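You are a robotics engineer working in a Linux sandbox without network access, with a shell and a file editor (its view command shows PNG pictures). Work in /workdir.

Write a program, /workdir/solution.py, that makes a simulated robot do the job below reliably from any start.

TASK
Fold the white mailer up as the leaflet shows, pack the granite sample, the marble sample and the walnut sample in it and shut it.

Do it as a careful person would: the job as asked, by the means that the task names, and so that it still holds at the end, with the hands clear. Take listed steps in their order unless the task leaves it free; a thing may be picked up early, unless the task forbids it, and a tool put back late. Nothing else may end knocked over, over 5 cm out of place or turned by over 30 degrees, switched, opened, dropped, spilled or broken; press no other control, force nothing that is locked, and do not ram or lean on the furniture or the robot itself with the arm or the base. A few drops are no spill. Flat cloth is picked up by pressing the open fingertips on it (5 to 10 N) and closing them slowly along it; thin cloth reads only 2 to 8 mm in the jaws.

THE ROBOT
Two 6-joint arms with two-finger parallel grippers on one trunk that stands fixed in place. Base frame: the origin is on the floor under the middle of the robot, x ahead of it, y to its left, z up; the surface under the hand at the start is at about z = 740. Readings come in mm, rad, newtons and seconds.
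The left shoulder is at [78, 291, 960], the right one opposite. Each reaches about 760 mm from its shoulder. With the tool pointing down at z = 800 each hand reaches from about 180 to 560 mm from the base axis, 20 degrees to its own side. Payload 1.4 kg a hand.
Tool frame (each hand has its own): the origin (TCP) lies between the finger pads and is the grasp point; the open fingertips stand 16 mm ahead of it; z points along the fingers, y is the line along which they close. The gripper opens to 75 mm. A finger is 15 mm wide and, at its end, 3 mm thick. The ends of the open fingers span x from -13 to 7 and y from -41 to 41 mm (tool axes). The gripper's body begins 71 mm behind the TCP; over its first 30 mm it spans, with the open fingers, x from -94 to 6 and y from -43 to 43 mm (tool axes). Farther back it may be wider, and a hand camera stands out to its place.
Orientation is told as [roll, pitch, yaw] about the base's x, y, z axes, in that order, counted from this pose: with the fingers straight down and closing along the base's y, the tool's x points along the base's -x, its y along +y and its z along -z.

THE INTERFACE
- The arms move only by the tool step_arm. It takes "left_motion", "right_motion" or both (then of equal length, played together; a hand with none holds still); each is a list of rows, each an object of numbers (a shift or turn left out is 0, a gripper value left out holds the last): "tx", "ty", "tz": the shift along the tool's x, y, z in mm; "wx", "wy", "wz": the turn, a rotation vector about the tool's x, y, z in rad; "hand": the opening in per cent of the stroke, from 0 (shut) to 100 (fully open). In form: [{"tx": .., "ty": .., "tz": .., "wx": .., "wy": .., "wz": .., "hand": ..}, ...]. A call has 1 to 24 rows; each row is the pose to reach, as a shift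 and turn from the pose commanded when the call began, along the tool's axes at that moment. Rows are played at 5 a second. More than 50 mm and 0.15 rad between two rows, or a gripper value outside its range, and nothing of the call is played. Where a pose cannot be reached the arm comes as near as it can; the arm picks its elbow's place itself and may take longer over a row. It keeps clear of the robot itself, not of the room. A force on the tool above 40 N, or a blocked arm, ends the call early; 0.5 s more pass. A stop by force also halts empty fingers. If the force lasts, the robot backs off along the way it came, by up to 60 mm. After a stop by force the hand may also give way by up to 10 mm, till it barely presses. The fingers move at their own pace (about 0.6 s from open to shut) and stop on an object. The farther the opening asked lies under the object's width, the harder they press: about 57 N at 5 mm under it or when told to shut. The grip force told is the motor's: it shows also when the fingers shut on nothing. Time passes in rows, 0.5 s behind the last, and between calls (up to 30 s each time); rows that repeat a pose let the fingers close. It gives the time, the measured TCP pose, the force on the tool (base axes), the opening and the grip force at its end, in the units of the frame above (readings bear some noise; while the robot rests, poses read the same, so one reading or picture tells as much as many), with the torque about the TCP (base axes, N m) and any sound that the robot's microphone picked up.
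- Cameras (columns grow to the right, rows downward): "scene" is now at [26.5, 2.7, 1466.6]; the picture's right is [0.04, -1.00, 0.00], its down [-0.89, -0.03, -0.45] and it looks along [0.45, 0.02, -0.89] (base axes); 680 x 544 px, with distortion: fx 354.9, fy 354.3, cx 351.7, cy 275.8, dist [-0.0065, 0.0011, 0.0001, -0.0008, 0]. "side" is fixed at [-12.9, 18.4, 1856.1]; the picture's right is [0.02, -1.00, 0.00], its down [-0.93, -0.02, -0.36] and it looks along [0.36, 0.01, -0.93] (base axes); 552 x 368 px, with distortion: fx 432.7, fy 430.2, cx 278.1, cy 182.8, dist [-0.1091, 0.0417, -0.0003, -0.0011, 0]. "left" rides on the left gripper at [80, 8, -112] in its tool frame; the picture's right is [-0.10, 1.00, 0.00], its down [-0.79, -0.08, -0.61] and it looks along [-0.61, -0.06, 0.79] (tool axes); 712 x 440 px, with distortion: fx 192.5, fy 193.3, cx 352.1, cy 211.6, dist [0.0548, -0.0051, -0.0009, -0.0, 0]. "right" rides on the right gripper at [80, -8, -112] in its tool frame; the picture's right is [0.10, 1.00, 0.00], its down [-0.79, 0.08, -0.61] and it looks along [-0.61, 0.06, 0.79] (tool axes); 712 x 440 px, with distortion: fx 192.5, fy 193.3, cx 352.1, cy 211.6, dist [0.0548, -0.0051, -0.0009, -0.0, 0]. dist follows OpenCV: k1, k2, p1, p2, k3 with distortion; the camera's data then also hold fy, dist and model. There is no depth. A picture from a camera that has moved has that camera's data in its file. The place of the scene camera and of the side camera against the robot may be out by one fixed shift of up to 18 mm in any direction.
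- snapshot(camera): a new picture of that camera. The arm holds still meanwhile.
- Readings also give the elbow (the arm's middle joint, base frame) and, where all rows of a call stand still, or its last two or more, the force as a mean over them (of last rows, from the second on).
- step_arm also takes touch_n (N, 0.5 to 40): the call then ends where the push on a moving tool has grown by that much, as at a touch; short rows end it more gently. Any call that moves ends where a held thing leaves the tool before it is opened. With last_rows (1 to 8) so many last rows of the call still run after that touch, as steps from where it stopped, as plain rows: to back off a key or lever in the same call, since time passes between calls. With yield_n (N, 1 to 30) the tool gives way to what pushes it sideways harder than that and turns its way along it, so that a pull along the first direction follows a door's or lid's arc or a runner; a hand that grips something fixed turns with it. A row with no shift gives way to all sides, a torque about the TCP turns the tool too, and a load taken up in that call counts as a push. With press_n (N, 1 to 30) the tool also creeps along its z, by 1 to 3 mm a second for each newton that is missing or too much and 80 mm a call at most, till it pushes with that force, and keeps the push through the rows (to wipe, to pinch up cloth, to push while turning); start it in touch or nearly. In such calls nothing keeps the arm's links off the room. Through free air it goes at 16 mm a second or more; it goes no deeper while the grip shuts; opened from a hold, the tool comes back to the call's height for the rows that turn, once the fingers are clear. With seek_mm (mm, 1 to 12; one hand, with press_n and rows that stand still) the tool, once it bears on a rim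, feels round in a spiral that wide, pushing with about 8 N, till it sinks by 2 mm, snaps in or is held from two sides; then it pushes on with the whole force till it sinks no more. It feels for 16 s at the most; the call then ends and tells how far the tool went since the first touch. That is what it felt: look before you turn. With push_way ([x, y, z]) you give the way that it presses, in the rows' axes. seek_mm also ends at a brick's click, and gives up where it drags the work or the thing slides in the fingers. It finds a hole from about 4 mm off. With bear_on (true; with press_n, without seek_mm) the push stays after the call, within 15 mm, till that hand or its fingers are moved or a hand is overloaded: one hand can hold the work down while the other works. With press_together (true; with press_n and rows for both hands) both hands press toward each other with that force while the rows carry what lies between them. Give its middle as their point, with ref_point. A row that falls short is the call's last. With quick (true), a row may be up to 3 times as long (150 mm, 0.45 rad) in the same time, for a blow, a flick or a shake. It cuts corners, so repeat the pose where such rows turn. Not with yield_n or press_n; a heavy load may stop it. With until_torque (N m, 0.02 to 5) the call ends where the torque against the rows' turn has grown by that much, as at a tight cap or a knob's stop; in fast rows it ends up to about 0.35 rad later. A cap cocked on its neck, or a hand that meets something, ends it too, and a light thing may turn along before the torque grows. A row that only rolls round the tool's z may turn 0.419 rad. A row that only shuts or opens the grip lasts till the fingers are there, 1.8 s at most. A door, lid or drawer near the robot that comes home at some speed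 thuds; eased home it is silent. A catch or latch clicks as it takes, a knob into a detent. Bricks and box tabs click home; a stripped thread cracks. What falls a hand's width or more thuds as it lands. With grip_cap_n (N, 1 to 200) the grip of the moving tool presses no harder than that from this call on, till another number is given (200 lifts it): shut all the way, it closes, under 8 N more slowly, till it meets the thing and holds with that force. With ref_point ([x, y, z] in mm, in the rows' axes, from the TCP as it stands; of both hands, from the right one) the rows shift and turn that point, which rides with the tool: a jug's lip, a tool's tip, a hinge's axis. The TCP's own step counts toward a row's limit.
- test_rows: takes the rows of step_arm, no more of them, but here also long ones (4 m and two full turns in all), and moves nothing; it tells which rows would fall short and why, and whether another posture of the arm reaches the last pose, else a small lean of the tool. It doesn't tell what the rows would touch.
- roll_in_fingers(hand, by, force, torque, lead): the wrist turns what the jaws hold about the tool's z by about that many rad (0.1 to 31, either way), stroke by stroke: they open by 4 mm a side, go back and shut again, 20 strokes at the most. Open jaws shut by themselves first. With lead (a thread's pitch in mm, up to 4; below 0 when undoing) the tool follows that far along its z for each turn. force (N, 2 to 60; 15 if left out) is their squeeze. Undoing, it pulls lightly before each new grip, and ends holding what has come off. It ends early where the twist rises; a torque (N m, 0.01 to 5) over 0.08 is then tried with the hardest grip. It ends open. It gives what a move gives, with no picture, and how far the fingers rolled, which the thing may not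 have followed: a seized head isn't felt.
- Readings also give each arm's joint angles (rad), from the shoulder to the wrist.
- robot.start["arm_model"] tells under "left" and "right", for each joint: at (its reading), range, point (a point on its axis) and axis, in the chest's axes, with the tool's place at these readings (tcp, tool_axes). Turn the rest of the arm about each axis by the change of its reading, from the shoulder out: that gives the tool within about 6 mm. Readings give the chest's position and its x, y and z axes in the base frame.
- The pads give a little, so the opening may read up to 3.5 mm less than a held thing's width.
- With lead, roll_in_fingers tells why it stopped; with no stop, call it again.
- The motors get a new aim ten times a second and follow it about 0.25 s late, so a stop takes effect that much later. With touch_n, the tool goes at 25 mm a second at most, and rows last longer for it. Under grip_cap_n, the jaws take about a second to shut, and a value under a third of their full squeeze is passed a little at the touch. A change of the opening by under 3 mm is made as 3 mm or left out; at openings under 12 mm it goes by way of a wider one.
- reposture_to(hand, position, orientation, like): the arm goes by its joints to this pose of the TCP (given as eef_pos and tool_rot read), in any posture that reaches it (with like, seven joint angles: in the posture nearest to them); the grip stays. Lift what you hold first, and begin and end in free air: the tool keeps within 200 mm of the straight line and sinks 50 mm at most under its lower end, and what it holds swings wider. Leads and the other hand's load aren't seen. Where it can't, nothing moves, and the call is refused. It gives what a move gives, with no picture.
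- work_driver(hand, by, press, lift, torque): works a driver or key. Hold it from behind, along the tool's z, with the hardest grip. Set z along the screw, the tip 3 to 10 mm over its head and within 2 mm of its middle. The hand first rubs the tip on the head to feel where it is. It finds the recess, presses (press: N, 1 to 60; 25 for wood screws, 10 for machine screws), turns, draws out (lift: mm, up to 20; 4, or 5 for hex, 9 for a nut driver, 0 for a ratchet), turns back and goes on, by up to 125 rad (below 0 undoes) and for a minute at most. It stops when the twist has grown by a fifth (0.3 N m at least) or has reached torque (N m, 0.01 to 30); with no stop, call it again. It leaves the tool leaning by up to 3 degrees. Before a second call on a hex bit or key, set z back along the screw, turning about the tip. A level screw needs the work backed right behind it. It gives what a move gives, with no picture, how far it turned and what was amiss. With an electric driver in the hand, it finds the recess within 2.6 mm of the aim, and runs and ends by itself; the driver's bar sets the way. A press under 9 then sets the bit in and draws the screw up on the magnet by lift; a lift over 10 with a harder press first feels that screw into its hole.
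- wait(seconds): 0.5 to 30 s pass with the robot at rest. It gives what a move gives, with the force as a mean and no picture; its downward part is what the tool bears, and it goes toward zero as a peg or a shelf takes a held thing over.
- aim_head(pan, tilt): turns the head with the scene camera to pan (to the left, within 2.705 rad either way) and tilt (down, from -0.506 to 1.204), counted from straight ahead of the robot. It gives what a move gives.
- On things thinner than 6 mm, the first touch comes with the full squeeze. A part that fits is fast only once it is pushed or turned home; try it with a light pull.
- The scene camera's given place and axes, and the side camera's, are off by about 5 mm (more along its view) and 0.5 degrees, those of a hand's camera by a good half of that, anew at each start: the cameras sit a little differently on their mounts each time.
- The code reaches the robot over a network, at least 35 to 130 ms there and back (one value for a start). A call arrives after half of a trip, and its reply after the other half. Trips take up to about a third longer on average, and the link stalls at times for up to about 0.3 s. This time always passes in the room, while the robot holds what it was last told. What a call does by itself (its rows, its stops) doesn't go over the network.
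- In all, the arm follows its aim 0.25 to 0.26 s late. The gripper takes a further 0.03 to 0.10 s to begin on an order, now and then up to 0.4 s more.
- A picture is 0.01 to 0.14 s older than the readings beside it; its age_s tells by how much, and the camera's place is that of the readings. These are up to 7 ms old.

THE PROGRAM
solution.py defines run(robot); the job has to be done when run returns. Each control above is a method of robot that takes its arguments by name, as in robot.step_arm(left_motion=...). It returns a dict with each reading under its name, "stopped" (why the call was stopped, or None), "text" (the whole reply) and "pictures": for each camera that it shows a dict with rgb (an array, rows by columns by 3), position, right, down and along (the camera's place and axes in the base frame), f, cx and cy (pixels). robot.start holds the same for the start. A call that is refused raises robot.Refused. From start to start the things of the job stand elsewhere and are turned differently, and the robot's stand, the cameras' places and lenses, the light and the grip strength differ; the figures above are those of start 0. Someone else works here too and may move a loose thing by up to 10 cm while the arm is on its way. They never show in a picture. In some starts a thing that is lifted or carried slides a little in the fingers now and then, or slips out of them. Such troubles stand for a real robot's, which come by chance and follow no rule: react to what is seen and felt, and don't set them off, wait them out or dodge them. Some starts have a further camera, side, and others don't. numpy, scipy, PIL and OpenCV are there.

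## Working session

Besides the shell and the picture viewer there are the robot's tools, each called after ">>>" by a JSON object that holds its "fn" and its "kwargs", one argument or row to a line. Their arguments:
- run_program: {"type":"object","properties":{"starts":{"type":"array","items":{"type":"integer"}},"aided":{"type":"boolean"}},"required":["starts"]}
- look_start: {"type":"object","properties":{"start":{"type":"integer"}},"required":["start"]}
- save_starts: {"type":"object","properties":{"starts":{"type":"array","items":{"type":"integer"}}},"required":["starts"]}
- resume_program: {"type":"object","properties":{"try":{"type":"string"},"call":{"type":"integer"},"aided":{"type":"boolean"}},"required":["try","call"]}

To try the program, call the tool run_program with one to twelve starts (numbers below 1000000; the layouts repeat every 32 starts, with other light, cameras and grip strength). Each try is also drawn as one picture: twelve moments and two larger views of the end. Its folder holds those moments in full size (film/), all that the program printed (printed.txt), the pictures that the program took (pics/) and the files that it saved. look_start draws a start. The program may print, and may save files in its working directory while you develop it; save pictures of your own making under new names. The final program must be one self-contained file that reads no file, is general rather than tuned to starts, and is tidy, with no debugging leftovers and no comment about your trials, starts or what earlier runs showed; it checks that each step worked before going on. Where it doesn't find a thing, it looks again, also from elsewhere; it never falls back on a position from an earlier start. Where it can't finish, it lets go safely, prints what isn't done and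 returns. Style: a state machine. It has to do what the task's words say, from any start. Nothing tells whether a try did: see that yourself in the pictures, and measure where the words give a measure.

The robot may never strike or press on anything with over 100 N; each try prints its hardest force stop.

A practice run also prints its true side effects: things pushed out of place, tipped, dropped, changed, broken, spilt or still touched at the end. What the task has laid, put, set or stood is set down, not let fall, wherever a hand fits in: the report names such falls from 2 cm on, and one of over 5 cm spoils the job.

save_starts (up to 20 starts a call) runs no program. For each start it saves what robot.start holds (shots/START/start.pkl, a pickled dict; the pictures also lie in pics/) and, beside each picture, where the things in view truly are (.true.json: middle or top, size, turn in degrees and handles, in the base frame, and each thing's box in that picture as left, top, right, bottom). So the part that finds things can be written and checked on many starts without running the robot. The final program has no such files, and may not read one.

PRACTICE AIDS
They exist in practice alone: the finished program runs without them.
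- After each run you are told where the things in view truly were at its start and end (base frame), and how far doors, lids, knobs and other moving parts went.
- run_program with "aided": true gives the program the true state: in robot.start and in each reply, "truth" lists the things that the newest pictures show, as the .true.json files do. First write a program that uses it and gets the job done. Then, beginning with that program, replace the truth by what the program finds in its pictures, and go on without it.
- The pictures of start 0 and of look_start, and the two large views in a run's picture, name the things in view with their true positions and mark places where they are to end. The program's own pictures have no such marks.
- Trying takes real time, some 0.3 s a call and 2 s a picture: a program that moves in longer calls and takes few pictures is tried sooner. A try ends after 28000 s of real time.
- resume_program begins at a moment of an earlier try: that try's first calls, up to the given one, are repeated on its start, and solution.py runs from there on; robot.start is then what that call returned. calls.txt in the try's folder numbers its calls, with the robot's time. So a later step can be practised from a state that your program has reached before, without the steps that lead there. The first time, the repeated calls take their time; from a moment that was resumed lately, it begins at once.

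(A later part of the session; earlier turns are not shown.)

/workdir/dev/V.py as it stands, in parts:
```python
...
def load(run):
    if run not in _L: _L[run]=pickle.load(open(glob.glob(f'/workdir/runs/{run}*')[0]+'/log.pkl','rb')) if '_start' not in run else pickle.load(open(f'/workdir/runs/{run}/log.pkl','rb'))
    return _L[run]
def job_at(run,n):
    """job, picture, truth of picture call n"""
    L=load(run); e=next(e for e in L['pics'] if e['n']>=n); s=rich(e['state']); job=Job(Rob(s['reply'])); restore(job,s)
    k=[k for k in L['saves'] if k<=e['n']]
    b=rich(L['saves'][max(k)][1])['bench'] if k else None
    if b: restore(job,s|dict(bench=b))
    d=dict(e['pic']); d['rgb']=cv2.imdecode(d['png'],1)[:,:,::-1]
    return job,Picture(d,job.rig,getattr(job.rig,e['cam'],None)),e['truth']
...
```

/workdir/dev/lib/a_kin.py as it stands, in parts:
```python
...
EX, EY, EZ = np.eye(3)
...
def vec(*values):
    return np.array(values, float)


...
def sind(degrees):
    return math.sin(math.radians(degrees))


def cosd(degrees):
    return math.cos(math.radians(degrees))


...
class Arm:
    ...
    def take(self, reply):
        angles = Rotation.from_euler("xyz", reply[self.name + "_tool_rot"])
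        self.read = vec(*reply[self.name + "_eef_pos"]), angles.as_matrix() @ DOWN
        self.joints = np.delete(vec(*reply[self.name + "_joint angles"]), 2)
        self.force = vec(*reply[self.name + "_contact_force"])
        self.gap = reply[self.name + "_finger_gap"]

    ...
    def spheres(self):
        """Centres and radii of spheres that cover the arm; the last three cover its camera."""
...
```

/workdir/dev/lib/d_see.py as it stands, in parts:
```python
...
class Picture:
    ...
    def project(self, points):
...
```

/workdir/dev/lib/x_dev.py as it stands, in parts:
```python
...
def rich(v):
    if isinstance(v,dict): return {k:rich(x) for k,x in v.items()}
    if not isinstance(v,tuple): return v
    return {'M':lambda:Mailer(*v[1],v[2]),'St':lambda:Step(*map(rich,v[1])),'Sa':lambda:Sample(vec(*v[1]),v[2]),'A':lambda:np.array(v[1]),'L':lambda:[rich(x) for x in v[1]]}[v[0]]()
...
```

```bash
cd /workdir/dev; cat lib/e_bench.py; cat lib/g_carry.py
```

```text
# ---------------------------------------------------------------- the bench and the samples

SAMPLES = "granite", "marble", "walnut"
SAMPLE_CORNERS = vec(*[(x, y, z) for x in (-40, 40) for y in (-22, 22) for z in (0, 18)])
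CELL = 5.0
MAP_X, MAP_Y = np.arange(50, 1000, CELL), np.arange(-750, 750, CELL)


def ramp(values, low, high):
    return np.clip((values - low) / (high - low), 0, 1).astype(np.float32)


def covered(picture, mailer, grid, margin, within=np.inf):
    """Which points of a grid are in line with the mailer (or, within 1, behind it), with a margin of so many cells."""
    depth = card_depth(mailer.frames(), picture.place, grid.reshape(-1, 3)).min(0).reshape(grid.shape[:2])
    return cv2.dilate((depth < within).astype(np.uint8), np.ones((2 * margin + 1,) * 2)) > 0


def tints(picture, mailer, grid):
    """How much darker, bluer and greener than the bench's wood a picture is at the points of a grid."""
    middle = table_grid(np.arange(320, 620, 12.0), np.arange(-480, 480, 12.0))
    bare = picture.shows(middle) & ~covered(picture, mailer, middle, 1)
    colours = picture.from_above(picture.logs, middle)[bare if bare.sum() > 20 else ...].reshape(-1, 3)
    blueness = colours[:, 2] - colours[:, 0]
    wood = np.median(colours[blueness < np.percentile(blueness, 15) + 0.17], axis=0)
    red, green, blue = np.moveaxis(picture.from_above(picture.logs, grid) - wood, -1, 0)
    return -green, blue - red, green - red


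class Bench:
    """The bench's front edge, and how far each place on it is from the leaflet and from its other edges."""

    def __init__(self, picture, mailer):
        grid = table_grid(MAP_X, MAP_Y)
        dark, blue, _ = tints(picture, mailer, grid)
        seen = picture.shows(grid) & ~covered(picture, mailer, grid, 3)
        wood = (blue < 0.16) & (dark < 0.55)
        middle = seen & (np.abs(grid[..., 1]) < 450)
        share = (middle & wood & (dark < 0.4)).sum(1) / np.maximum(middle.sum(1), 1)
        self.front = MAP_X[np.argmax(np.cumsum((0.5 - share) * (MAP_X < 420)))] + CELL / 2
        other = (seen & ~wood & (grid[..., 0] > self.front + 10)).astype(np.uint8)
        other = cv2.morphologyEx(cv2.medianBlur(other, 3), cv2.MORPH_OPEN, np.ones((13, 13)))
        self.distances = cv2.distanceTransform(1 - other, cv2.DIST_L2, 5) * CELL

    def room(self, points):
        cells = np.clip((points[..., :2] - [MAP_X[0], MAP_Y[0]]) / CELL + 0.5, 0, vec(*self.distances.shape) - 1)
        return self.distances[cells[..., 0].astype(int), cells[..., 1].astype(int)]


# A sample's middle, on the surface that it lies on, and the way (degrees) of its long side.
Sample = namedtuple("Sample", "p yaw")


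def sample_looks(picture, mailer, grid, kind):
    """How much each point of a grid looks like that sample, how much like any thing, and whether it is seen."""
    dark, blue, green = tints(picture, mailer, grid)
    hue, card = green - blue / 3, covered(picture, mailer, grid, 1)  # wood and white have no hue
    if kind == "marble":
        own = ramp(hue, 0.025, 0.06) * ramp(blue, 0.1, 0.2) * np.where(card, ramp(dark, -0.15, 0), 1)
    elif kind == "walnut":
        own = ramp(-hue, 0.02, 0.05) * ramp(dark, -0.1, 0.15) * ramp(blue, 0.42, 0.3)
    else:
        grain = cv2.GaussianBlur(np.abs(picture.bright - cv2.medianBlur(picture.bright, 5)), (0, 0), 1.5)
        own = ramp(picture.from_above(grain, grid), 0.008, 0.03) * ramp(blue, 0.08, 0.18) * ramp(hue, 0.08, 0.04)
    thing = np.maximum(own, ramp(blue, 0.12, 0.24) * ~card)
    steep = np.linalg.norm(grid - picture.place, axis=-1) < 2.2 * (picture.place[2] - TABLE)
    return own, thing, (steep & picture.shows(grid) & ~covered(picture, mailer, grid, 0, 1)).astype(np.float32)


def sample_shape(picture, sample, cell, size):
    """The sample as a picture shows it, in a square grid at half its height."""
    corners = SAMPLE_CORNERS @ turn(EZ, sample.yaw).T + sample.p
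    rays = corners - picture.place
    flat = picture.place + rays * ((sample.p[2] + 9 - picture.place[2]) / rays[:, 2:]) - sample.p
    shape = np.zeros((size, size), np.uint8)
    outline = cv2.convexHull(((flat[:, 1::-1] / cell + size // 2) * 16).astype(np.int32))
    return cv2.fillConvexPoly(shape, outline, 1, shift=4).astype(np.float32)


def locate_sample(pictures, mailer, kind, near, reach=30):
    """The sample of that kind within reach of a place, and how sure that is (0 to 1)."""
    cell, half = 2.0, 32
    offsets = np.arange(-half - reach // 2, half + reach // 2 + 1) * cell
    grid = table_grid(near[0] + offsets, near[1] + offsets, near[2] + 9)
    looks = [sample_looks(picture, mailer, grid, kind) for picture in pictures]
    best = -np.inf, None, 0.0
    for yaw in range(0, 180, 4):
        score = own_sum = seen_sum = 0
        for picture, (own, thing, seen) in zip(pictures, looks):
            shape = sample_shape(picture, Sample(near, yaw), cell, 2 * half + 1)
            rim = cv2.dilate(shape, np.ones((9, 9))) - shape
            score += cv2.matchTemplate((own / 2 + thing - 0.45) * seen, shape - rim, cv2.TM_CCORR)
            own_sum += cv2.matchTemplate(own * seen, shape - rim, cv2.TM_CCORR) / shape.sum()
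            seen_sum += cv2.matchTemplate(seen, shape, cv2.TM_CCORR) / shape.sum()
        i, j = np.unravel_index(score.argmax(), score.shape)
        if score[i, j] > best[0]:
            found = Sample(vec(*grid[i + half, j + half, :2], near[2]), yaw)
            best = score[i, j], found, own_sum[i, j] / max(seen_sum[i, j], 0.8)
    return best[1:]


def search_sample(pictures, mailer, bench, kind, slack, vain):
    """The sample of that kind, wherever on the bench the pictures show it, or None.

    Places at the bench's rim count for less, and so do those where it has been looked for in vain.
    """
    def distrust(points):
        x, y, _ = np.moveaxis(points, -1, 0)
        rim = (bench.room(points) < 30) | (x < bench.front) | (x > 760) | (np.abs(y) > 525)
        return 0.18 * rim + 0.1 * sum(np.linalg.norm(points - place, axis=-1) < 45 for place in vain)

    grid = table_grid(MAP_X, MAP_Y, TABLE + 9)
    total, count = 0, 0
    for picture in pictures:
        own, _, seen = sample_looks(picture, mailer, grid, kind)
        total, count = total + own * seen, count + seen
    own = total / np.maximum(count, 1)
    score = cv2.GaussianBlur(own, (0, 0), 3) - cv2.GaussianBlur(own, (0, 0), 9)
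    beyond = grid[..., 0] - bench.front
    score *= (beyond > 15 - 40 * (bench.front < 210)) & (beyond < 600) & (np.abs(grid[..., 1]) < 560)
    score *= (bench.room(grid) > 0) * np.exp(-4 * distrust(grid))
    tried = []
    for _ in range(3):
        i, j = np.unravel_index(score.argmax(), score.shape)
        tried.append(locate_sample(pictures, mailer, kind, vec(MAP_X[i], MAP_Y[j], TABLE)))
        score *= np.linalg.norm(grid - grid[i, j], axis=-1) > 50
    sample, sure = max([(sample, sure - distrust(sample.p)) for sample, sure in tried], key=lambda pair: pair[1])
    return sample if sure + slack > (0.56 if kind == "granite" else 0.42) else None


# ---------------------------------------------------------------- sliding things over the bench

PIVOT = vec(0, 60, 0)
OUTLINE = EDGE_PLACE[EDGE_CUT][::4] * [1, 1, 0]

# Inner corners of the blank's outline: a fingertip's place there, and the ways (degrees) between which it can push.
NOTCHES = [(vec(X * sx, Y, 0), 90 + (middle - 90) * sx, spread) for sx in (-1, 1) for X, Y, middle, spread
           in ((169, -67, 135, 45), (169, 67, 225, 45), (119, 128, 198, 68), (98, 246, 215, 35))]


def driven(way):
    """The steps of a way, pulling against the friction that pressing on a thing brings."""
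    return [step._replace(push=4.8 * unit(after.p - before.p))
            for before, step, after in zip(way[:1] + way, way, way[1:] + way[-1:])]


def slide(rig, arm, way):
    """Presses the fingertips on a thing and draws it along the steps, which are on its top."""
    rig.move((arm, lifted(way[0], 8)), speed=15)
    rig.settle(arm, tolerance=1.5)
    rig.move((arm, [lifted(way[0], 4)] * 8), press_n=8)
    rig.move((arm, [lifted(step, 4) for step in driven(way)]), speed=50, press_n=8)
    rig.settle(arm, tolerance=3, press_n=8)
    arm.trim = np.zeros(3)
    rig.move((arm, [lifted(way[-1], height) for height in (4, 20, 55)]), speed=15)
    rig.anchor(arm)


def outline(mailer):
    """Points round the part of the mailer that lies on the bench."""
    turns, shifts = mailer.frames()
    panels = EDGE_PANEL[EDGE_CUT][::4]
    return np.einsum("nij,nj->ni", turns[panels], OUTLINE) + shifts[panels]


def choose_station(bench, flat):
    """Where the mailer is worked on, with the lid away from the robot.

    A flat blank needs bench under the finger that lifts its front wall; far out, it is turned to keep the arms apart.
    """
    x = max(382, bench.front + (153 if flat else 78))
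    places = [Mailer(x, y, -90 + (x - 382) / 9) for y in range(-10, -61, -5)]
    return max(places, key=lambda place: min(bench.room(outline(place)).min(), 25) + place.pose[1] / 10)


def stations_between(corners, spacing):
    """Poses (x, y of the pivot, yaw) along straight legs through the corners."""
    poses = [corners[0]]
    for a, b in zip(corners, corners[1:]):
        count = math.ceil((np.linalg.norm((b - a)[:2]) + 2 * abs(b - a)[2]) / spacing)
        poses += [a + (b - a) * k / count for k in range(1, count + 1)]
    return np.array(poses)


def swept(poses, points):
    """Base-frame places of points (from the pivot, in the mailer's axes) at each of these poses."""
    turned = np.exp(1j * np.radians(poses[:, 2:])) * (points[:, 0] + 1j * points[:, 1])
    return np.stack([turned.real + poses[:, :1], turned.imag + poses[:, 1:2]], -1)


def plan_route(job):
    """The mailer's poses on its way to the station, turning where there is room for it."""
    mailer, bench = job.mailer, job.bench
    start, goal = (vec(*place.at(*PIVOT)[:2], place.pose[2]) for place in (mailer, job.station))
    points, spin = mailer.local(outline(mailer)) - PIVOT, wrap(goal[2] - start[2])
    samples = vec(*[sample.p[:2] for sample in job.samples.values()]).reshape(-1, 2)

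    def cost(corners):
        poses = stations_between(corners, 30)
        rim = swept(poses, points)
        middle = swept(poses, vec(0, 15, 0)[None] - PIVOT)[:, 0]
        harm = (3 * np.maximum(20 - bench.room(rim).min(1), 0)
                + 2 * np.maximum(max(bench.front - 38, 170) - rim[..., 0].min(1), 0)
                + np.maximum(max(bench.front + 100, 320) - middle[:, 0], 0) + np.maximum(middle[:, 0] - 500, 0) / 2)
        in_the_way = cdist(samples, rim.reshape(-1, 2)).min(1) < 65
        return harm.sum() + 10 * len(poses) + 25 * in_the_way.sum() + 20 * len(corners)

    routes = []
    for end in (start[2] + spin, start[2] + spin - math.copysign(360, spin))[:1 + (abs(spin) > 110)]:
        routes.append([start, vec(*goal[:2], end)])
        for x in range(400, 581, 20) if abs(spin) > 10 else ():
            for y in range(-220, 101, 20):
                routes += [[start, vec(x, y, start[2]), vec(x, y, end), vec(*goal[:2], end)],
                           [start, vec(x, y, (start[2] + end) / 2), vec(*goal[:2], end)]]
    return [Mailer(*(pose[:2] - (turn(EZ, pose[2]) @ PIVOT)[:2]), pose[2], mailer.folds)
            for pose in stations_between(min(routes, key=cost), 8)]


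def upright_way(arm, line):
    return [arm.leaned(Step(p, tool_axes((0, -0.08 * arm.side, -1), (-0.4, arm.side, 0))), 55) for p in line]


def facing(notch, other):
    """By how many degrees the way to another notch lies inside the ways in which a notch can be pushed."""
    X, Y, _ = other[0] - notch[0]
    return notch[2] - abs(wrap(math.degrees(math.atan2(Y, X)) - notch[1]))


def shoving_ways(job, route):
    """For each arm, the steps of a fingertip that comes into a notch, rides in it and leaves it; or None."""
    def way(arm, notch, places):
        seat, outside = notch[0], notch[0] - 14 * turn(EZ, notch[1]) @ EX
        return upright_way(arm, [places[0].at(*outside), *(place.at(*seat) for place in places),
                                 places[-1].at(*outside)])

    def usable(arm, step):
        return (step.p[0] > job.bench.front + 20 and job.bench.room(step.p) > 10
                and arm.reaches(step) and arm.reaches(lifted(step, 55))
                and all(math.dist(step.p, sample.p) > 62 for sample in job.samples.values()))

    def options(arm):
        keys = [route[round(k)] for k in np.linspace(0, len(route) - 1, 5)]
        for notch in NOTCHES:
            steps = way(arm, notch, keys)
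            if all(usable(arm, step) for step in steps):
                yield notch, [arm.skeleton(step) for step in steps], max(step.R[2, 2] for step in steps)

    best = -np.inf, None
    for (left, left_arm, left_lean), (right, right_arm, right_lean) in product(*map(options, job.rig.arms)):
        spare = min(facing(left, right), facing(right, left), 20)
        merit = spare + math.dist(left[0], right[0]) / 20 - 100 * max(left_lean, right_lean)
        if spare > -5 and merit > best[0] and min(cdist(*arms).min() for arms in zip(left_arm, right_arm)) > 165:
            best = merit, (left, right)
    return best[1] and {arm: way(arm, notch, route) for arm, notch in zip(job.rig.arms, best[1])}


def shove_blank(job, ways):
    """Shoves the flat blank along, caught between two fingertips that slide lightly over the bench."""
    rig = job.rig
    rig.move(*[(arm, lifted(way[0], 8)) for arm, way in ways.items()], speed=15)
    rig.settle(*ways, tolerance=1.5)
    rig.move(*[(arm, [lifted(way[0], 1)] * 10) for arm, way in ways.items()], press_n=2)
    rig.move(*[(arm, [lifted(step, 1) for step in way[:-1]]) for arm, way in ways.items()], speed=7, press_n=2)
    rig.settle(*ways, tolerance=2, limit=20, press_n=2)
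    for arm in ways:
        arm.trim = np.zeros(3)
    rig.move(*[(arm, [lifted(way[-2], 1), lifted(way[-1], 6), lifted(way[-1], 55)]) for arm, way in ways.items()],
             speed=10)
    rig.anchor(*ways)


def leading_ways(job, route):
    """For one of the arms, the steps of open fingers astride the front wall; or None."""
    for tilt in (0.1, 0.5):
        for hand in job.hands:
            way = [Step(place.at(-50 * hand.arm.side, -58, 46),
                        place.axes @ tool_axes((tilt * hand.arm.side, -0.08, -1), (-hand.arm.side, 0, 0)), 34)
                   for place in route]
            if all(hand.arm.reaches(lifted(step, height)) for step in way for height in (0, 55)):
                return {hand.arm: way}
    return None


def lead_box(job, ways):
    """Draws the mailer along by its front wall."""
    rig, ((arm, way),) = job.rig, ways.items()
    rig.move((arm, way[0]), speed=12)
    rig.settle(arm)
    held = [lifted(step, 2)._replace(grip=0) for step in way]
    rig.move((arm, [way[0]._replace(grip=0)] * 6 + held), speed=8, grip_cap_n=25)
    rig.settle(arm, tolerance=1.5)
    rig.move((arm, [way[-1]._replace(grip=0)] + [way[-1]] * 3 + [lifted(way[-1], 55)]), speed=12, grip_cap_n=200)


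def tug_mailer(job):
    """Draws the mailer, by a fingertip on its floor, toward where the hands can get a better hold of it."""
    start = job.mailer.at(0, 0, 4)
    shift = vec(max(job.bench.front + 215, 430), -job.mailer.axes[1, 1] * 70, start[2]) - start
    line = np.linspace(start, start + unit(shift) * min(np.linalg.norm(shift), 90), 12) + 30 * unit(shift)
    arm = job.rig.left if line[0][1] > 0 else job.rig.right
    way = upright_way(arm, line)
    job.rig.swing((arm, lifted(way[0], 55)))
    slide(job.rig, arm, way)
    job.mailer.pose[:2] += (line[-1] - line[0])[:2]


def move_mailer(job, again):
    """Moves the mailer along its route, as far as the hands can go without letting go."""
    find_ways, follow = (shoving_ways, shove_blank) if job.fold("front") < 45 else (leading_ways, lead_box)
    route = plan_route(job)
    while not (ways := find_ways(job, route)) and len(route) > 3:
        route = route[:len(route) * 3 // 4]
    if ways:
        job.rig.swing(*[(arm, lifted(way[0], 55)) for arm, way in ways.items()])
        job.confirm()
        follow(job, ways)
        job.mailer = route[-1]
    elif job.fold("front") < 45:
        tug_mailer(job)
    else:
        raise Trouble("the mailer is out of reach")
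    job.stand_back()


# ---------------------------------------------------------------- samples

# Areas (X from, to, Y from, to, in the mailer's axes) where the hands work close over the bench.
WORK_AREAS = (-300, 300, -150, 110), (-190, 190, 110, 320), (0, 290, 170, 310)
SLOTS = -51, 0, 51


def arm_for(job, sample):
    return job.rig.left if sample.p[1] > job.mailer.pose[1] else job.rig.right


def sample_grip(sample, end, grip, height=0.0):
    """The fingers across a sample, leaning toward one end of it, where the camera is."""
    along = end * vec(cosd(sample.yaw), sind(sample.yaw), 0)
    return Step(sample.p + along * 8 + EZ * (8 + height), tool_axes(-along * sind(25) - EZ * cosd(25), along), grip)


def end_to_grip(arm, sample):
    """The end from which the arm can take the sample, or None."""
    ends = [end for end in (1, -1)
            if all(arm.reaches(sample_grip(sample, end, 0, height), 0.15) for height in (0, 50))]
    return max(ends, key=lambda end: joint_room(arm.solve(sample_grip(sample, end, 0))), default=None)


def free_room(job, route, points):
    """How far points on the bench are from the mailer's route and from where the hands will work."""
    room = cdist(points[:, :2], np.vstack([outline(place) for place in route[::3] + route[-1:]])[:, :2]).min(1) - 15
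    for station in (job.station, choose_station(job.bench, flat=False)):
        X, Y, _ = station.local(points).T
        for left, right, near, far in WORK_AREAS:
            room = np.minimum(room, np.maximum.reduce([left - X, X - right, near - Y, Y - far]))
    return room


def samples_in_the_way(job):
    route = plan_route(job)
    return [kind for kind, sample in job.samples.items()
            if free_room(job, route, sample.p + SAMPLE_CORNERS @ turn(EZ, sample.yaw).T).min() < 0]


def parking_place(job, kind, route):
    """A free place, well within reach, that the sample can be drawn to in a straight line; and how good it is."""
    sample, bench = job.samples[kind], job.bench
    arm = arm_for(job, sample)
    places = table_grid(np.arange(350, 600, 10.0), np.arange(200, 471, 10.0) * arm.side).reshape(-1, 3)
    ways = sample.p + (places - sample.p) * np.linspace(0.15, 1, 10)[:, None, None]
    others = vec(job.mailer.origin, *[other.p for name, other in job.samples.items() if name != kind])
    reach = np.linalg.norm(places - arm.base, axis=1)
    lacks = [60 - free_room(job, route, places), 70 - bench.room(ways).min(0), bench.front + 60 - places[:, 0],
             105 - cdist(places, others).min(1), reach - 450,
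             75 - cdist(ways.reshape(-1, 3), others).min(1).reshape(10, -1).min(0),
             45 - cdist(ways.reshape(-1, 3), outline(job.mailer)).min(1).reshape(10, -1).min(0)]
    cost = np.maximum(lacks, 0).sum(0) + np.linalg.norm(places - sample.p, axis=1) / 20
    return places[cost.argmin()], cost.min()


def approach(job, arm, kind, hover):
    """Brings the hand over a sample, and looks at it from there till it lies where it is thought to."""
    first = job.samples[kind].p
    for look in range(4):
        before = job.samples[kind]
        job.rig.swing((arm, hover(before)))
        sample, sure = locate_sample([job.rig.picture(arm)], job.mailer, kind, before.p, 36)
        if sure < 0.35:
            break
        job.samples[kind] = sample
        if look and np.linalg.norm(sample.p - before.p) < 5 and abs(wrap(2 * (sample.yaw - before.yaw))) < 20:
            return sample
    del job.samples[kind]
    job.vain[kind].append(first)
    raise Trouble(f"the {kind} sample is not where it was")


def drawing_way(arm, start, end):
    """The steps of shut fingertips that draw a sample by its top from one place to another; or None."""
    line = np.linspace(start, end, math.ceil(np.linalg.norm(end - start) / 8) + 2) + 19 * EZ
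    for roll in (0, 45, -45, 90, -90, 110, -110, 20, -20, 70, -70):
        upright = [Step(p, tool_axes(-EZ, turn(EZ, roll) @ (arm.base - p))) for p in line]
        way = [arm.leaned(step, 55) for step in driven(upright)]
        free = [step._replace(push=np.zeros(3)) for step in way]
        if all(arm.reaches(step, 0.03) for step in way + [free[0], lifted(free[0], 55), lifted(free[-1], 55)]):
            return free
    return None


def draw_sample(job, kind, place):
    """Draws a sample to a place by its middle, or by its leading end. The camera keeps out from over the platform."""
    arm = arm_for(job, job.samples[kind])

    def way_from(sample, least_x=0.0):
        axes, start = turn(EZ, sample.yaw), vec(max(sample.p[0], least_x), *sample.p[1:])
        lead = axes @ np.clip(40 * unit(place - sample.p) @ axes, (-27, -9, 0), (27, 9, 0))
        if way := drawing_way(arm, start, place) or drawing_way(arm, start + lead, place + lead):
            return way
        raise Trouble(f"the {kind} sample is out of reach")

    way = way_from(approach(job, arm, kind, lambda seen: lifted(way_from(seen, 260)[0], 55)))
    job.rig.swing((arm, lifted(way[0], 55)))
    slide(job.rig, arm, way)
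    job.samples[kind], sure = locate_sample([job.rig.picture(arm)], job.mailer, kind, place, 50)
    if sure < 0.35:
        del job.samples[kind]


def clear_bench(job, again):
    """Draws one of the samples out of the way."""
    route = plan_route(job)
    choices = {kind: parking_place(job, kind, route) for kind in samples_in_the_way(job)}
    kind = min(choices, key=lambda name: choices[name][1])
    draw_sample(job, kind, choices[kind][0])
    job.stand_back()


def pack_sample(job, kind, again):
    """Sets a sample down in its third of the box; one that can't be gripped where it lies is drawn nearer first."""
    rig, arm = job.rig, arm_for(job, job.samples[kind])
    end = end_to_grip(arm, job.samples[kind])
    if end is None:
        draw_sample(job, kind, parking_place(job, kind, [job.mailer])[0])
        return job.stand_back()
    camera = sample_grip(job.samples[kind], end, 0).R[:, 0]
    slot = max(SLOTS, key=lambda X: min([50] + [abs(X - place[0]) for place in job.packed.values()]))
    feeling = {} if all(place[0] in SLOTS for place in job.packed.values()) else {"touch_n": 14}

    def taking(sample, grip, height=0.0):
        return sample_grip(sample, np.sign(camera @ turn(EZ, sample.yaw) @ EX), grip, height)

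    def setting(X, Y, grip, height=0.0):
        return sample_grip(Sample(job.mailer.at(X, Y, 3), job.mailer.pose[2] + 90), -1, grip, height)

    sample = approach(job, arm, kind, lambda seen: taking(seen, 75, 50))
    rig.move((arm, taking(sample, 68, 18)), speed=12)
    rig.settle(arm)
    rig.move((arm, taking(sample, 68)), speed=6)
    rig.settle(arm)
    rig.move((arm, [taking(sample, 0)] * 5), grip_cap_n=200)
    del job.samples[kind]
    if not 39 < arm.gap < 48:
        raise Trouble(f"the {kind} sample is not in the fingers")
    rig.carrying, beside = True, -220 * arm.side
    rig.move((arm, taking(sample, 0, 42)), speed=12)
    rig.swing((arm, setting(beside, -15, 0, 42)))
    rig.move((arm, [setting(beside, -15, 0, 85), setting(slot, -10, 0, 85)]), speed=18)
    job.confirm()
    rig.move((arm, [setting(slot, 4, 0, 70), setting(slot, 4, 0, 26)]), speed=12)
    rig.settle(arm)
    rig.move((arm, [setting(slot, 4, 0), setting(slot, 4, 0)._replace(push=-4 * EZ)]), speed=4, **feeling)
    if not 39 < arm.gap < 48:
        raise Trouble(f"the {kind} sample has left the fingers")
    rig.carrying = False
    rig.move((arm, [arm.aim._replace(grip=52, push=np.zeros(3))] * 3
              + [setting(slot, 4, 52, 25), setting(slot, -10, 52, 80)]), speed=10)
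    if locate_sample([rig.picture(arm), rig.picture()], job.mailer, kind, job.mailer.at(slot, 4, 3), 20)[1] > 0.25:
        job.packed[kind] = vec(slot, 4, 3)
    rig.move((arm, setting(beside, -15, 52, 90)))
    job.stand_back()
```

```bash
cd /workdir; ls shots | head -40 | tr '\n' ' '; python3 - <<'E'
import json,glob
f=sorted(glob.glob('/workdir/shots/10/**/*scene*.true.json',recursive=True))[0]
T=json.load(open(f))
for t in (T if isinstance(T,list) else T['things']): print(str(t)[:220])
E
```

```text
0 1 10 11 12 13 14 15 16 17 18 19 2 20 21 3 4 5 6 7 8 9 {'name': 'white mailer', 'centre': [283.0, 25.0, 741.0], 'size': [216.0, 123.0, 3.0], 'yaw': -80.0, 'tilt': 0, 'foot_top_z': [740.0, 743.0], 'box': [328, 273, 425, 333]}
{'name': 'granite sample', 'centre': [222.0, 404.0, 749.0], 'size': [44.0, 80.0, 18.0], 'yaw': -110.0, 'tilt': 0, 'foot_top_z': [740.0, 758.0], 'box': [195, 266, 235, 298]}
{'name': 'white mailer inside', 'top': [287.0, 26.0, 743.0], 'size': [172.0, 96.0], 'yaw': -80.0}
{'name': 'marble sample', 'centre': [409.0, 321.0, 749.0], 'size': [44.0, 80.0, 18.0], 'yaw': -87.0, 'tilt': 0, 'foot_top_z': [740.0, 758.0], 'box': [263, 211, 290, 243]}
{'name': 'walnut sample', 'centre': [479.0, -182.0, 749.0], 'size': [44.0, 80.0, 18.0], 'yaw': -68.0, 'tilt': 0, 'foot_top_z': [740.0, 758.0], 'box': [477, 234, 493, 267]}
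{'name': 'white mailer right outer wall', 'centre': [307.0, -113.0, 741.0], 'moves': 'turns', 'axis': [-0.99, -0.17, 0.0], 'pivot': [302.0, -82.0, 741.0], 'now': 0.0, 'shut_open': [90.0, 0.0], 'box': [424, 282, 453, 336]
{'name': 'white mailer right front ear', 'centre': [216.0, -121.0, 741.0], 'handles': [[223.0, -142.0, 741.0]], 'moves': 'turns', 'axis': [-0.99, -0.17, 0.0], 'pivot': [209.0, -94.0, 741.0], 'now': -0.0, 'shut_open': [90
{'name': 'white mailer front wall', 'centre': [192.0, 9.0, 741.0], 'moves': 'turns', 'axis': [-0.17, 0.99, 0.0], 'pivot': [223.0, 14.0, 741.0], 'now': 0.0, 'shut_open': [90.0, 0.0], 'box': [329, 323, 423, 356]}
{'name': 'white mailer right wall top', 'centre': [313.0, -147.0, 741.0], 'moves': 'turns', 'axis': [-0.99, -0.17, 0.0], 'pivot': [313.0, -144.0, 741.0], 'now': 0.0, 'shut_open': [90.0, 0.0], 'box': [451, 286, 455, 335]}
{'name': 'white mailer right back ear', 'centre': [396.0, -90.0, 741.0], 'handles': [[396.0, -112.0, 741.0]], 'moves': 'turns', 'axis': [-0.99, -0.17, 0.0], 'pivot': [394.0, -62.0, 741.0], 'now': 0.0, 'shut_open': [90.0,
{'name': 'white mailer back wall', 'centre': [375.0, 41.0, 741.0], 'moves': 'turns', 'axis': [0.17, -0.99, 0.0], 'pivot': [344.0, 35.0, 741.0], 'now': -0.0, 'shut_open': [90.0, 0.0], 'box': [336, 251, 424, 282]}
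{'name': 'white mailer right inner wall', 'centre': [319.0, -181.0, 741.0], 'handles': [[323.0, -204.0, 741.0]], 'moves': 'turns', 'axis': [-0.99, -0.17, 0.0], 'pivot': [314.0, -151.0, 741.0], 'now': 0.0, 'shut_open': [9
{'name': 'white mailer left inner wall', 'centre': [248.0, 231.0, 741.0], 'handles': [[244.0, 254.0, 741.0]], 'moves': 'turns', 'axis': [0.99, 0.17, 0.0], 'pivot': [253.0, 200.0, 741.0], 'now': 0.0, 'shut_open': [90.0, 0
{'name': 'white mailer left back ear', 'centre': [351.0, 171.0, 741.0], 'handles': [[344.0, 192.0, 741.0]], 'moves': 'turns', 'axis': [0.99, 0.17, 0.0], 'pivot': [358.0, 144.0, 741.0], 'now': 0.0, 'shut_open': [90.0, 0.0
{'name': 'white mailer left wall top', 'centre': [254.0, 197.0, 741.0], 'moves': 'turns', 'axis': [0.99, 0.17, 0.0], 'pivot': [254.0, 194.0, 741.0], 'now': 0.0, 'shut_open': [90.0, 0.0], 'box': [298, 272, 308, 319]}
{'name': 'white mailer left outer wall', 'centre': [260.0, 163.0, 741.0], 'moves': 'turns', 'axis': [0.99, 0.17, 0.0], 'pivot': [265.0, 132.0, 741.0], 'now': 0.0, 'shut_open': [90.0, 0.0], 'box': [300, 271, 335, 323]}
```

```bash
cd /workdir; ls shots/10 shots/10/pics; python3 - <<'E'
import cv2,numpy as np,glob
ims=[]
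for s in (10,0):
    row=[]
    for c in ('scene','side'):
        im=cv2.imread(glob.glob(f'/workdir/shots/{s}/pics/*{c}.png')[0])
        im=im[40:300,60:380] if c=='scene' else im[20:215,60:300]
        row.append(cv2.resize(im,(640,520),interpolation=cv2.INTER_CUBIC))
    ims.append(np.hstack(row))
cv2.imwrite('/workdir/view/a.png',np.vstack(ims))
E
```

```text
shots/10:
pics
start.pkl

shots/10/pics:
000_left.json
000_left.png
000_left.true.json
000_right.json
000_right.png
000_right.true.json
000_scene.json
000_scene.png
000_scene.true.json
000_side.json
000_side.png
000_side.true.json
```

View /workdir/view/a.png

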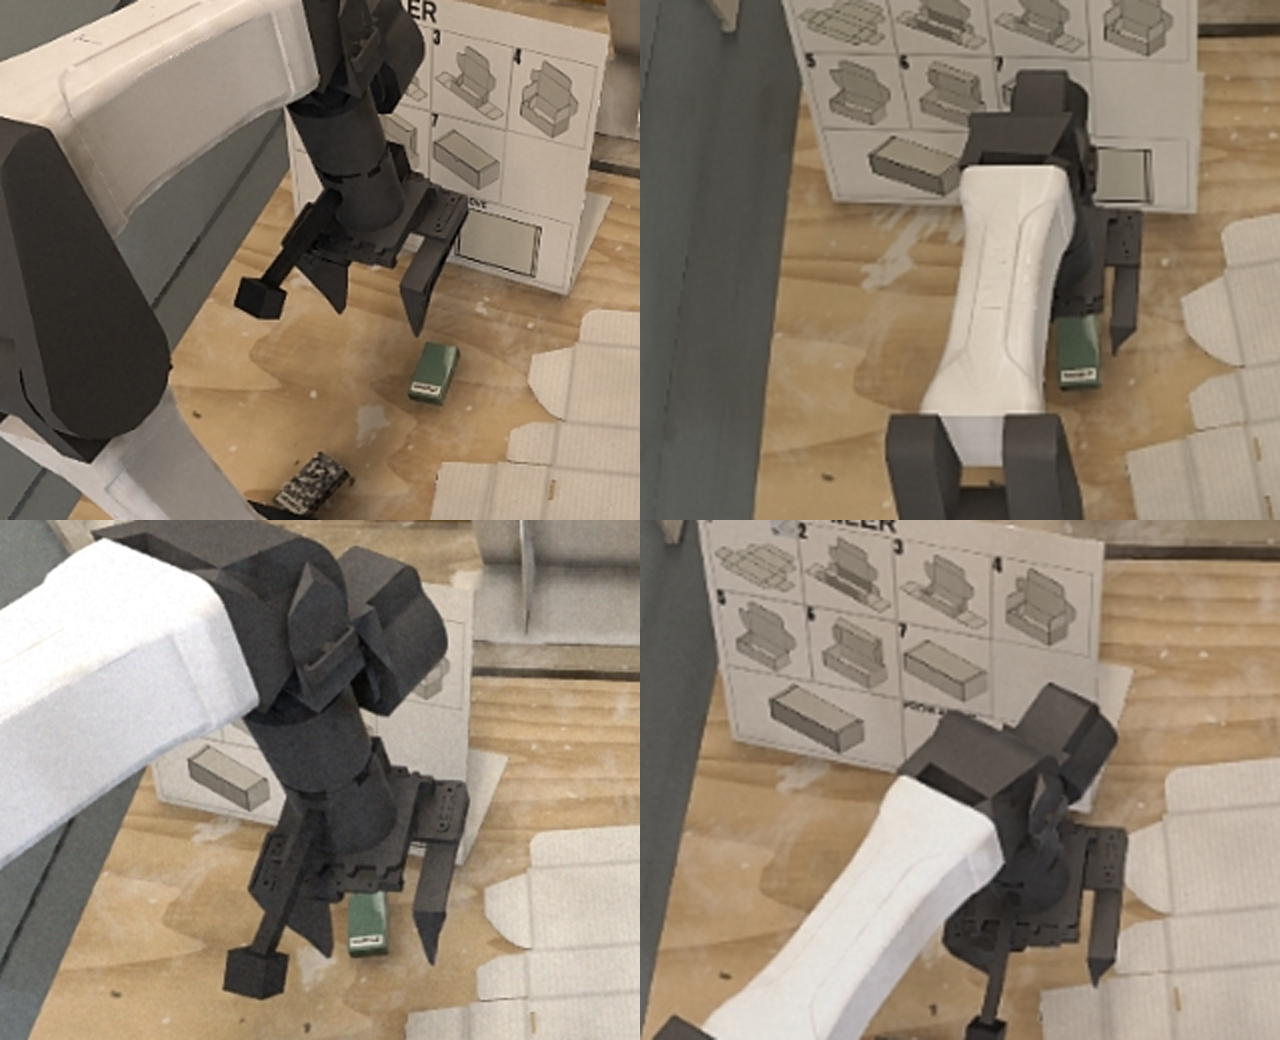

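```bash
cd /workdir/dev; cat > /tmp/t.py <<'E'
exec(open('/workdir/dev/V.py').read())
ims=[]
for run in ('085_start42','085_start64'):
    L=load(run)
    n=[k for k,v in L['saves'].items() if v[0]=='map bench' or (isinstance(v[0],(list,tuple)) and v[0][1]=='map bench')]
    print(run,[(k,v[0]) for k,v in L['saves'].items()][:6])
    e=[e for e in L['pics'] if e['cam']=='scene' and e['n']>n[0]][1]
    job,p,T=job_at(run,e['n']); print(e['n'],p.place)
    im=cv2.resize(p.rgb[60:280,100:340,::-1],None,fx=3,fy=3,interpolation=cv2.INTER_CUBIC); ims.append(im)
cv2.imwrite('/workdir/view/a.png',np.hstack(ims))
E
python3 /tmp/t.py; grep -n "class Picture" -A50 lib/d_see.py
```

```text
085_start42 [(0, 'survey'), (5, 'calibrate'), (30, 'map bench'), (36, 'find samples'), (44, 'clear bench'), (62, 'bring mailer')]
33 [  22.1    1.3 1481.6]
085_start64 [(0, 'survey'), (4, 'calibrate'), (29, 'map bench'), (35, 'find samples'), (43, 'clear bench'), (61, 'bring mailer')]
32 [  42.3    0.3 1467. ]
8:class Picture:
9-    """A picture, with its camera where the calibration puts it."""
10-
11-    def __init__(self, data, rig, arm=None):
12-        self.rgb, self.arm = np.ascontiguousarray(data["rgb"]), arm
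13-        self.focus, self.centre = vec(data["f"], data.get("fy", data["f"])), vec(data["cx"], data["cy"])
14-        self.lens = vec(*data.get("dist", [0.0] * 5))
15-        self.given = vec(*data["position"]), vec(data["right"], data["down"], data["along"]).T
16-        self.terms, self.spread = (arm.terms, ARM_SPREAD) if arm else (rig.head_terms, HEAD_SPREAD)
17-        self.joints, self.strain = (arm.joints, np.linalg.norm(arm.aim.push)) if arm else (None, 0.0)
18-        spheres = [[part[:-3] if other is arm else part for part in other.spheres()] for other in rig.arms]
19-        self.spheres = [np.concatenate(parts) for parts in zip(*spheres)]
20-        self.logs = cv2.GaussianBlur(np.log(self.rgb.astype(np.float32) + 8), (0, 0), 0.7)
21-        self.white, self.bright = 1.3 * self.logs[..., 2] - self.logs[..., 0], self.logs[..., 2]
22-        self.place, self.axes = self.camera()
23-
24-    def camera(self):
25-        place, axes = self.given
26-        if not self.arm:
27-            return place + self.terms[:3], axes @ rot(self.terms[3:])
28-        p, R = forward(self.arm.side, self.joints)[:2]
29-        true_p, true_R = self.arm.true_tcp(self.joints)
30-        return true_p + true_R @ ((place - p) @ R + self.terms[24:27]), true_R @ rot(self.terms[27:]) @ R.T @ axes
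31-
32-    def project(self, points):
33-        d = (points - self.place) @ self.axes
34-        depth = np.maximum(d[..., 2], 1)
35-        x, y = d[..., 0] / depth, d[..., 1] / depth
36-        k1, k2, p1, p2, k3 = self.lens
37-        r2 = np.minimum(x * x + y * y, 6)
38-        grow = 1 + r2 * (k1 + r2 * (k2 + r2 * k3))
39-        bent = np.stack([x * grow + 2 * p1 * x * y + p2 * (r2 + 2 * x * x),
40-                         y * grow + p1 * (r2 + 2 * y * y) + 2 * p2 * x * y], -1)
41-        return bent * self.focus + self.centre
42-
43-    def framed(self, points):
44-        pixels = self.project(points)
45-        inside = (pixels > 3).all(-1) & (pixels < vec(*self.rgb.shape[1::-1]) - 4).all(-1)
46-        return inside & ((points - self.place) @ self.axes[:, 2] > 30)
47-
48-    def shows(self, points):
49-        """Which points are in the picture and not behind an arm or the robot's platform."""
50-        rays = points - self.place
51-        lengths = np.linalg.norm(rays, axis=-1, keepdims=True)
52-        centres, radii = self.spheres[0] - self.place, self.spheres[1]
53-        along = rays / lengths @ centres.T
54-        behind = ((centres ** 2).sum(1) - along ** 2 < radii ** 2) & (along > 0) & (along < lengths)
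55-        at_platform = self.place[2] + rays[..., 2] * max(168 - self.place[0], 0) / np.maximum(rays[..., 0], 1)
56-        past_platform = (points[..., 0] > 168) & (at_platform > 856 * (self.place[0] < 168))
57-        return self.framed(points) & ~behind.any(-1) & past_platform
58-
```

View /workdir/view/a.png

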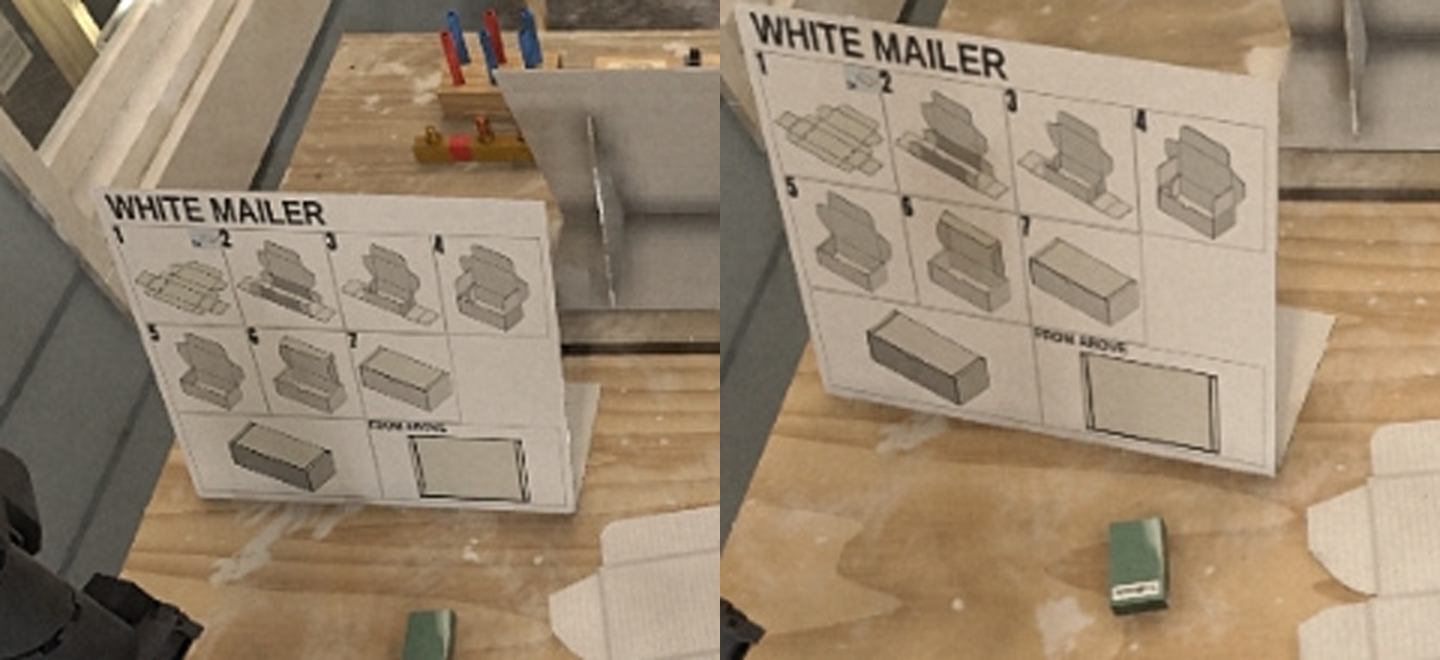

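```bash
cd /workdir/dev; cat > /tmp/t.py <<'E'
exec(open('/workdir/dev/V.py').read())
from scipy.optimize import least_squares
C={'085_start42':(33,[(200,497),(575,513),(95,187),(545,200)]),'085_start64':(32,[(108,394),(557,475),(15,5),(557,80)])}
for run,(n,px) in C.items():
    job,p,T=job_at(run,n); px=(np.array(px)+.5)/3-.5+[100,60]
    def corners(v):
        x,y,yaw,w,h,lean=v; u=vec(-sind(yaw),cosd(yaw),0); f=vec(cosd(yaw),sind(yaw),0); up=EZ*cosd(lean)+f*sind(lean); o=vec(x,y,740)
        return np.array([o+u*w,o,o+u*w+up*h,o+up*h])
    r=least_squares(lambda v:(p.project(corners(v))-px).ravel(),[600,150,0,300,250,20]); print(run,r.x,np.abs(r.fun).max())
    job,_,_=job_at(run,272); print(' front',job.bench.front,'mailer',job.mailer.pose,'station',job.station.pose)
    x,y,yaw,w,h,lean=r.x; c=corners(r.x); G=(c[1]+np.linspace(0,1,40)[:,None,None]*(c[0]-c[1])+np.linspace(0,1,40)[None,:,None]*(c[3]-c[1])).reshape(-1,3)
    L=load(run); out=[]
    for t in L['trace']:
        if t[1][0]>40:
            k,_,rep,aims=rich(t); job.rig.take(rep); cs,rs=job.rig.left.spheres(); d=cdist(cs,G).min(1)-rs
            if d.min()<35: out.append(f'{k}:{d.min():.0f}/{d.argmin()}')
    print(' '.join(out))
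E
python3 /tmp/t.py; grep -h ">>>" ../runs/085_start64/log.txt | cut -c1-40 | tr '\n' ' '
```

```text
085_start42 [573.4 197.7  -3.7 419.7 303.1  31.4] 0.10983822883883931
 front 197.5 mailer [388.6 -12.7 -87.3] station [382. -10. -90.]
272:3/35 273:3/35 274:3/35 275:3/35 276:17/35 300:-5/35
085_start64 [580.8 168.1 -11.6 419.5 301.8  30.3] 0.3664006968307092
 front 207.5 mailer [374.9 -11.7 -91.9] station [382. -10. -90.]
271:1/35
[0] >>> survey  t=0 real=0 [4] >>> calibrate  t=6 real=10 [29] >>> map bench  t=40 real=44 [35] >>> find samples  t=43 real=50 [43] >>> clear bench  t=51 real=63 [61] >>> bring mailer  t=75 real=84 [77] >>> place mailer  t=98 real=111 [93] >>> refine calibration  t=119 real= [130] >>> front wall  t=166 real=174 [179] >>> lift lid  t=252 real=286 [228] >>> back wall  t=345 real=400 [252] >>> left ears  t=405 real=482 [282] >>> right ears  t=486 real=579 [313] >>> right ears 1 t=568 real=674 [333] >>> square walls  t=612 real=721 [355] >>> left side  t=663 real=773 [402] >>> flatten wing  t=751 real=883 [420] >>> right side  t=787 real=925 [463] >>> pack granite  t=872 real=1035 [488] >>> pack marble  t=905 real=1066 [517] >>> pack walnut  t=940 real=1101 [543] >>> tuck flap  t=978 real=1141 [563] >>> left wing  t=1020 real=1197 [584] >>> right wing  t=1069 real=1257 [604] >>> shut lid  t=1116 real=1319 
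```

```bash
cd /workdir/runs; grep -H "leant" 0[5-8]*/log.txt | cut -c1-170; echo; for f in 07[3-9]*/log.txt 08[5]*/log.txt; do grep -B1 ">>> left ears  " $f | head -1 | grep -o "lbe=[-0-9/]*\|rbe=[-0-9/]*" | tr '\n' ' '; done; echo; grep -n -A12 ">>> shut lid" 085_start42/log.txt | cut -c1-230
```

```text
055_start6/log.txt:[716]    ! step_arm ['the right forearm leant on something, up to 8 N']
064_start10/log.txt:[419]    ! step_arm ['the left forearm leant on something, up to 13 N']
064_start10/log.txt:[420]    ! step_arm ['the left forearm leant on something, up to 6 N']
078_start32/log.txt:[299]    ! step_arm ['the left forearm leant on something, up to 11 N']
081_start42/log.txt:[476]    ! step_arm ['the left forearm leant on something, up to 15 N', 'stopped in row 6 (left hand): the arm was blocked; the commanded pose is now 
081_start42/log.txt:[513]    ! step_arm ['the left forearm leant on something, up to 13 N', 'stopped in row 6 (left hand): the arm was blocked; the commanded pose is now 
085_start42/log.txt:[272]    ! step_arm ['the left forearm leant on something, up to 20 N', 'stopped in row 6 (left hand): the arm was blocked; the commanded pose is now 
085_start64/log.txt:[272]    ! step_arm ['the left forearm leant on something, up to 4 N']

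lbe=-22/-22 rbe=-23/0 lbe=-25/0 rbe=-25/-25 lbe=-20/-22 rbe=-20/0 lbe=-22/0 rbe=-23/-23 lbe=-21/0 rbe=-22/-22 lbe=-22/0 rbe=-19/-20 lbe=-24/-26 rbe=-25/0 lbe=-20/0 rbe=-22/-21 lbe=-21/0 rbe=-22/-22 lbe=-22/0 rbe=-22/-22 lbe=-26/-26 rbe=-26/0 lbe=-25/-26 rbe=-25/0 lbe=-26/-26 rbe=-26/0 lbe=-24/0 rbe=-21/-23 lbe=-23/0 rbe=-24/-24 lbe=-23/-24 rbe=-23/0 lbe=-21/-22 rbe=-22/0 lbe=-22/-23 rbe=-23/0 lbe=-24/0 rbe=-26/-24 lbe=-21/-22 rbe=-21/1 lbe=-23/-23 rbe=-22/0 lbe=-23/-23 rbe=-23/0 lbe=-21/-21 rbe=-23/0 lbe=-22/-22 rbe=-22/0 lbe=-21/-22 rbe=-21/0 lbe=-19/-20 rbe=-20/0 lbe=-19/-20 rbe=-20/0 lbe=-25/0 rbe=-21/-22 lbe=-22/-23 rbe=-22/0 lbe=-19/0 rbe=-21/-20 lbe=-24/0 rbe=-24/-24 lbe=-20/-22 rbe=-21/0 lbe=-22/-22 rbe=-23/0 lbe=-19/-21 rbe=-20/0 lbe=-24/-24 rbe=-24/0 lbe=-23/-24 rbe=-23/0 lbe=-26/0 rbe=-26/-27 
80:[632] >>> shut lid  t=1152 real=1366
81-[649]    track 2 share 0.95 moved 5.8 [383.5 -13.6 -88. ]
82-[650]    ! step_arm ['stopped in row 19 (right hand): the held thing left the tool; the commanded pose is now the measured one']
83-[651]    ! step_arm ['stopped in row 2 (right hand): the held thing left the tool; the commanded pose is now the measured one']
84-[667]    track 3 share 0.86 moved 20.8 [396.1  -9.2 -84.5]
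85-[667]    = [396.1  -9.2 -84.5]/[403. -11. -84.] front=95/90 back=91/91 lid=55/36 tuck=82/61 lw=88/96 lt=90/94 li=90/85 rw=91/97 
86:[667] >>> shut lid 1 t=1221 real=1462
87-[670]    track 2 share 0.79 moved 1.9 [395.   -7.9 -84.5]
88-[679]    ! step_arm ['stopped in row 4 (right hand): the held thing left the tool; the commanded pose is now the measured one']
89-[694]    = [396.8  -9.5 -84.2]/[404. -11. -84.] front=91/91 back=91/90 lid=91/54 tuck=88/61 lw=91/96 lt=90/94 li=90/85 rw=91/97 
90-[694] FINISHED t=1270 real=1522
```

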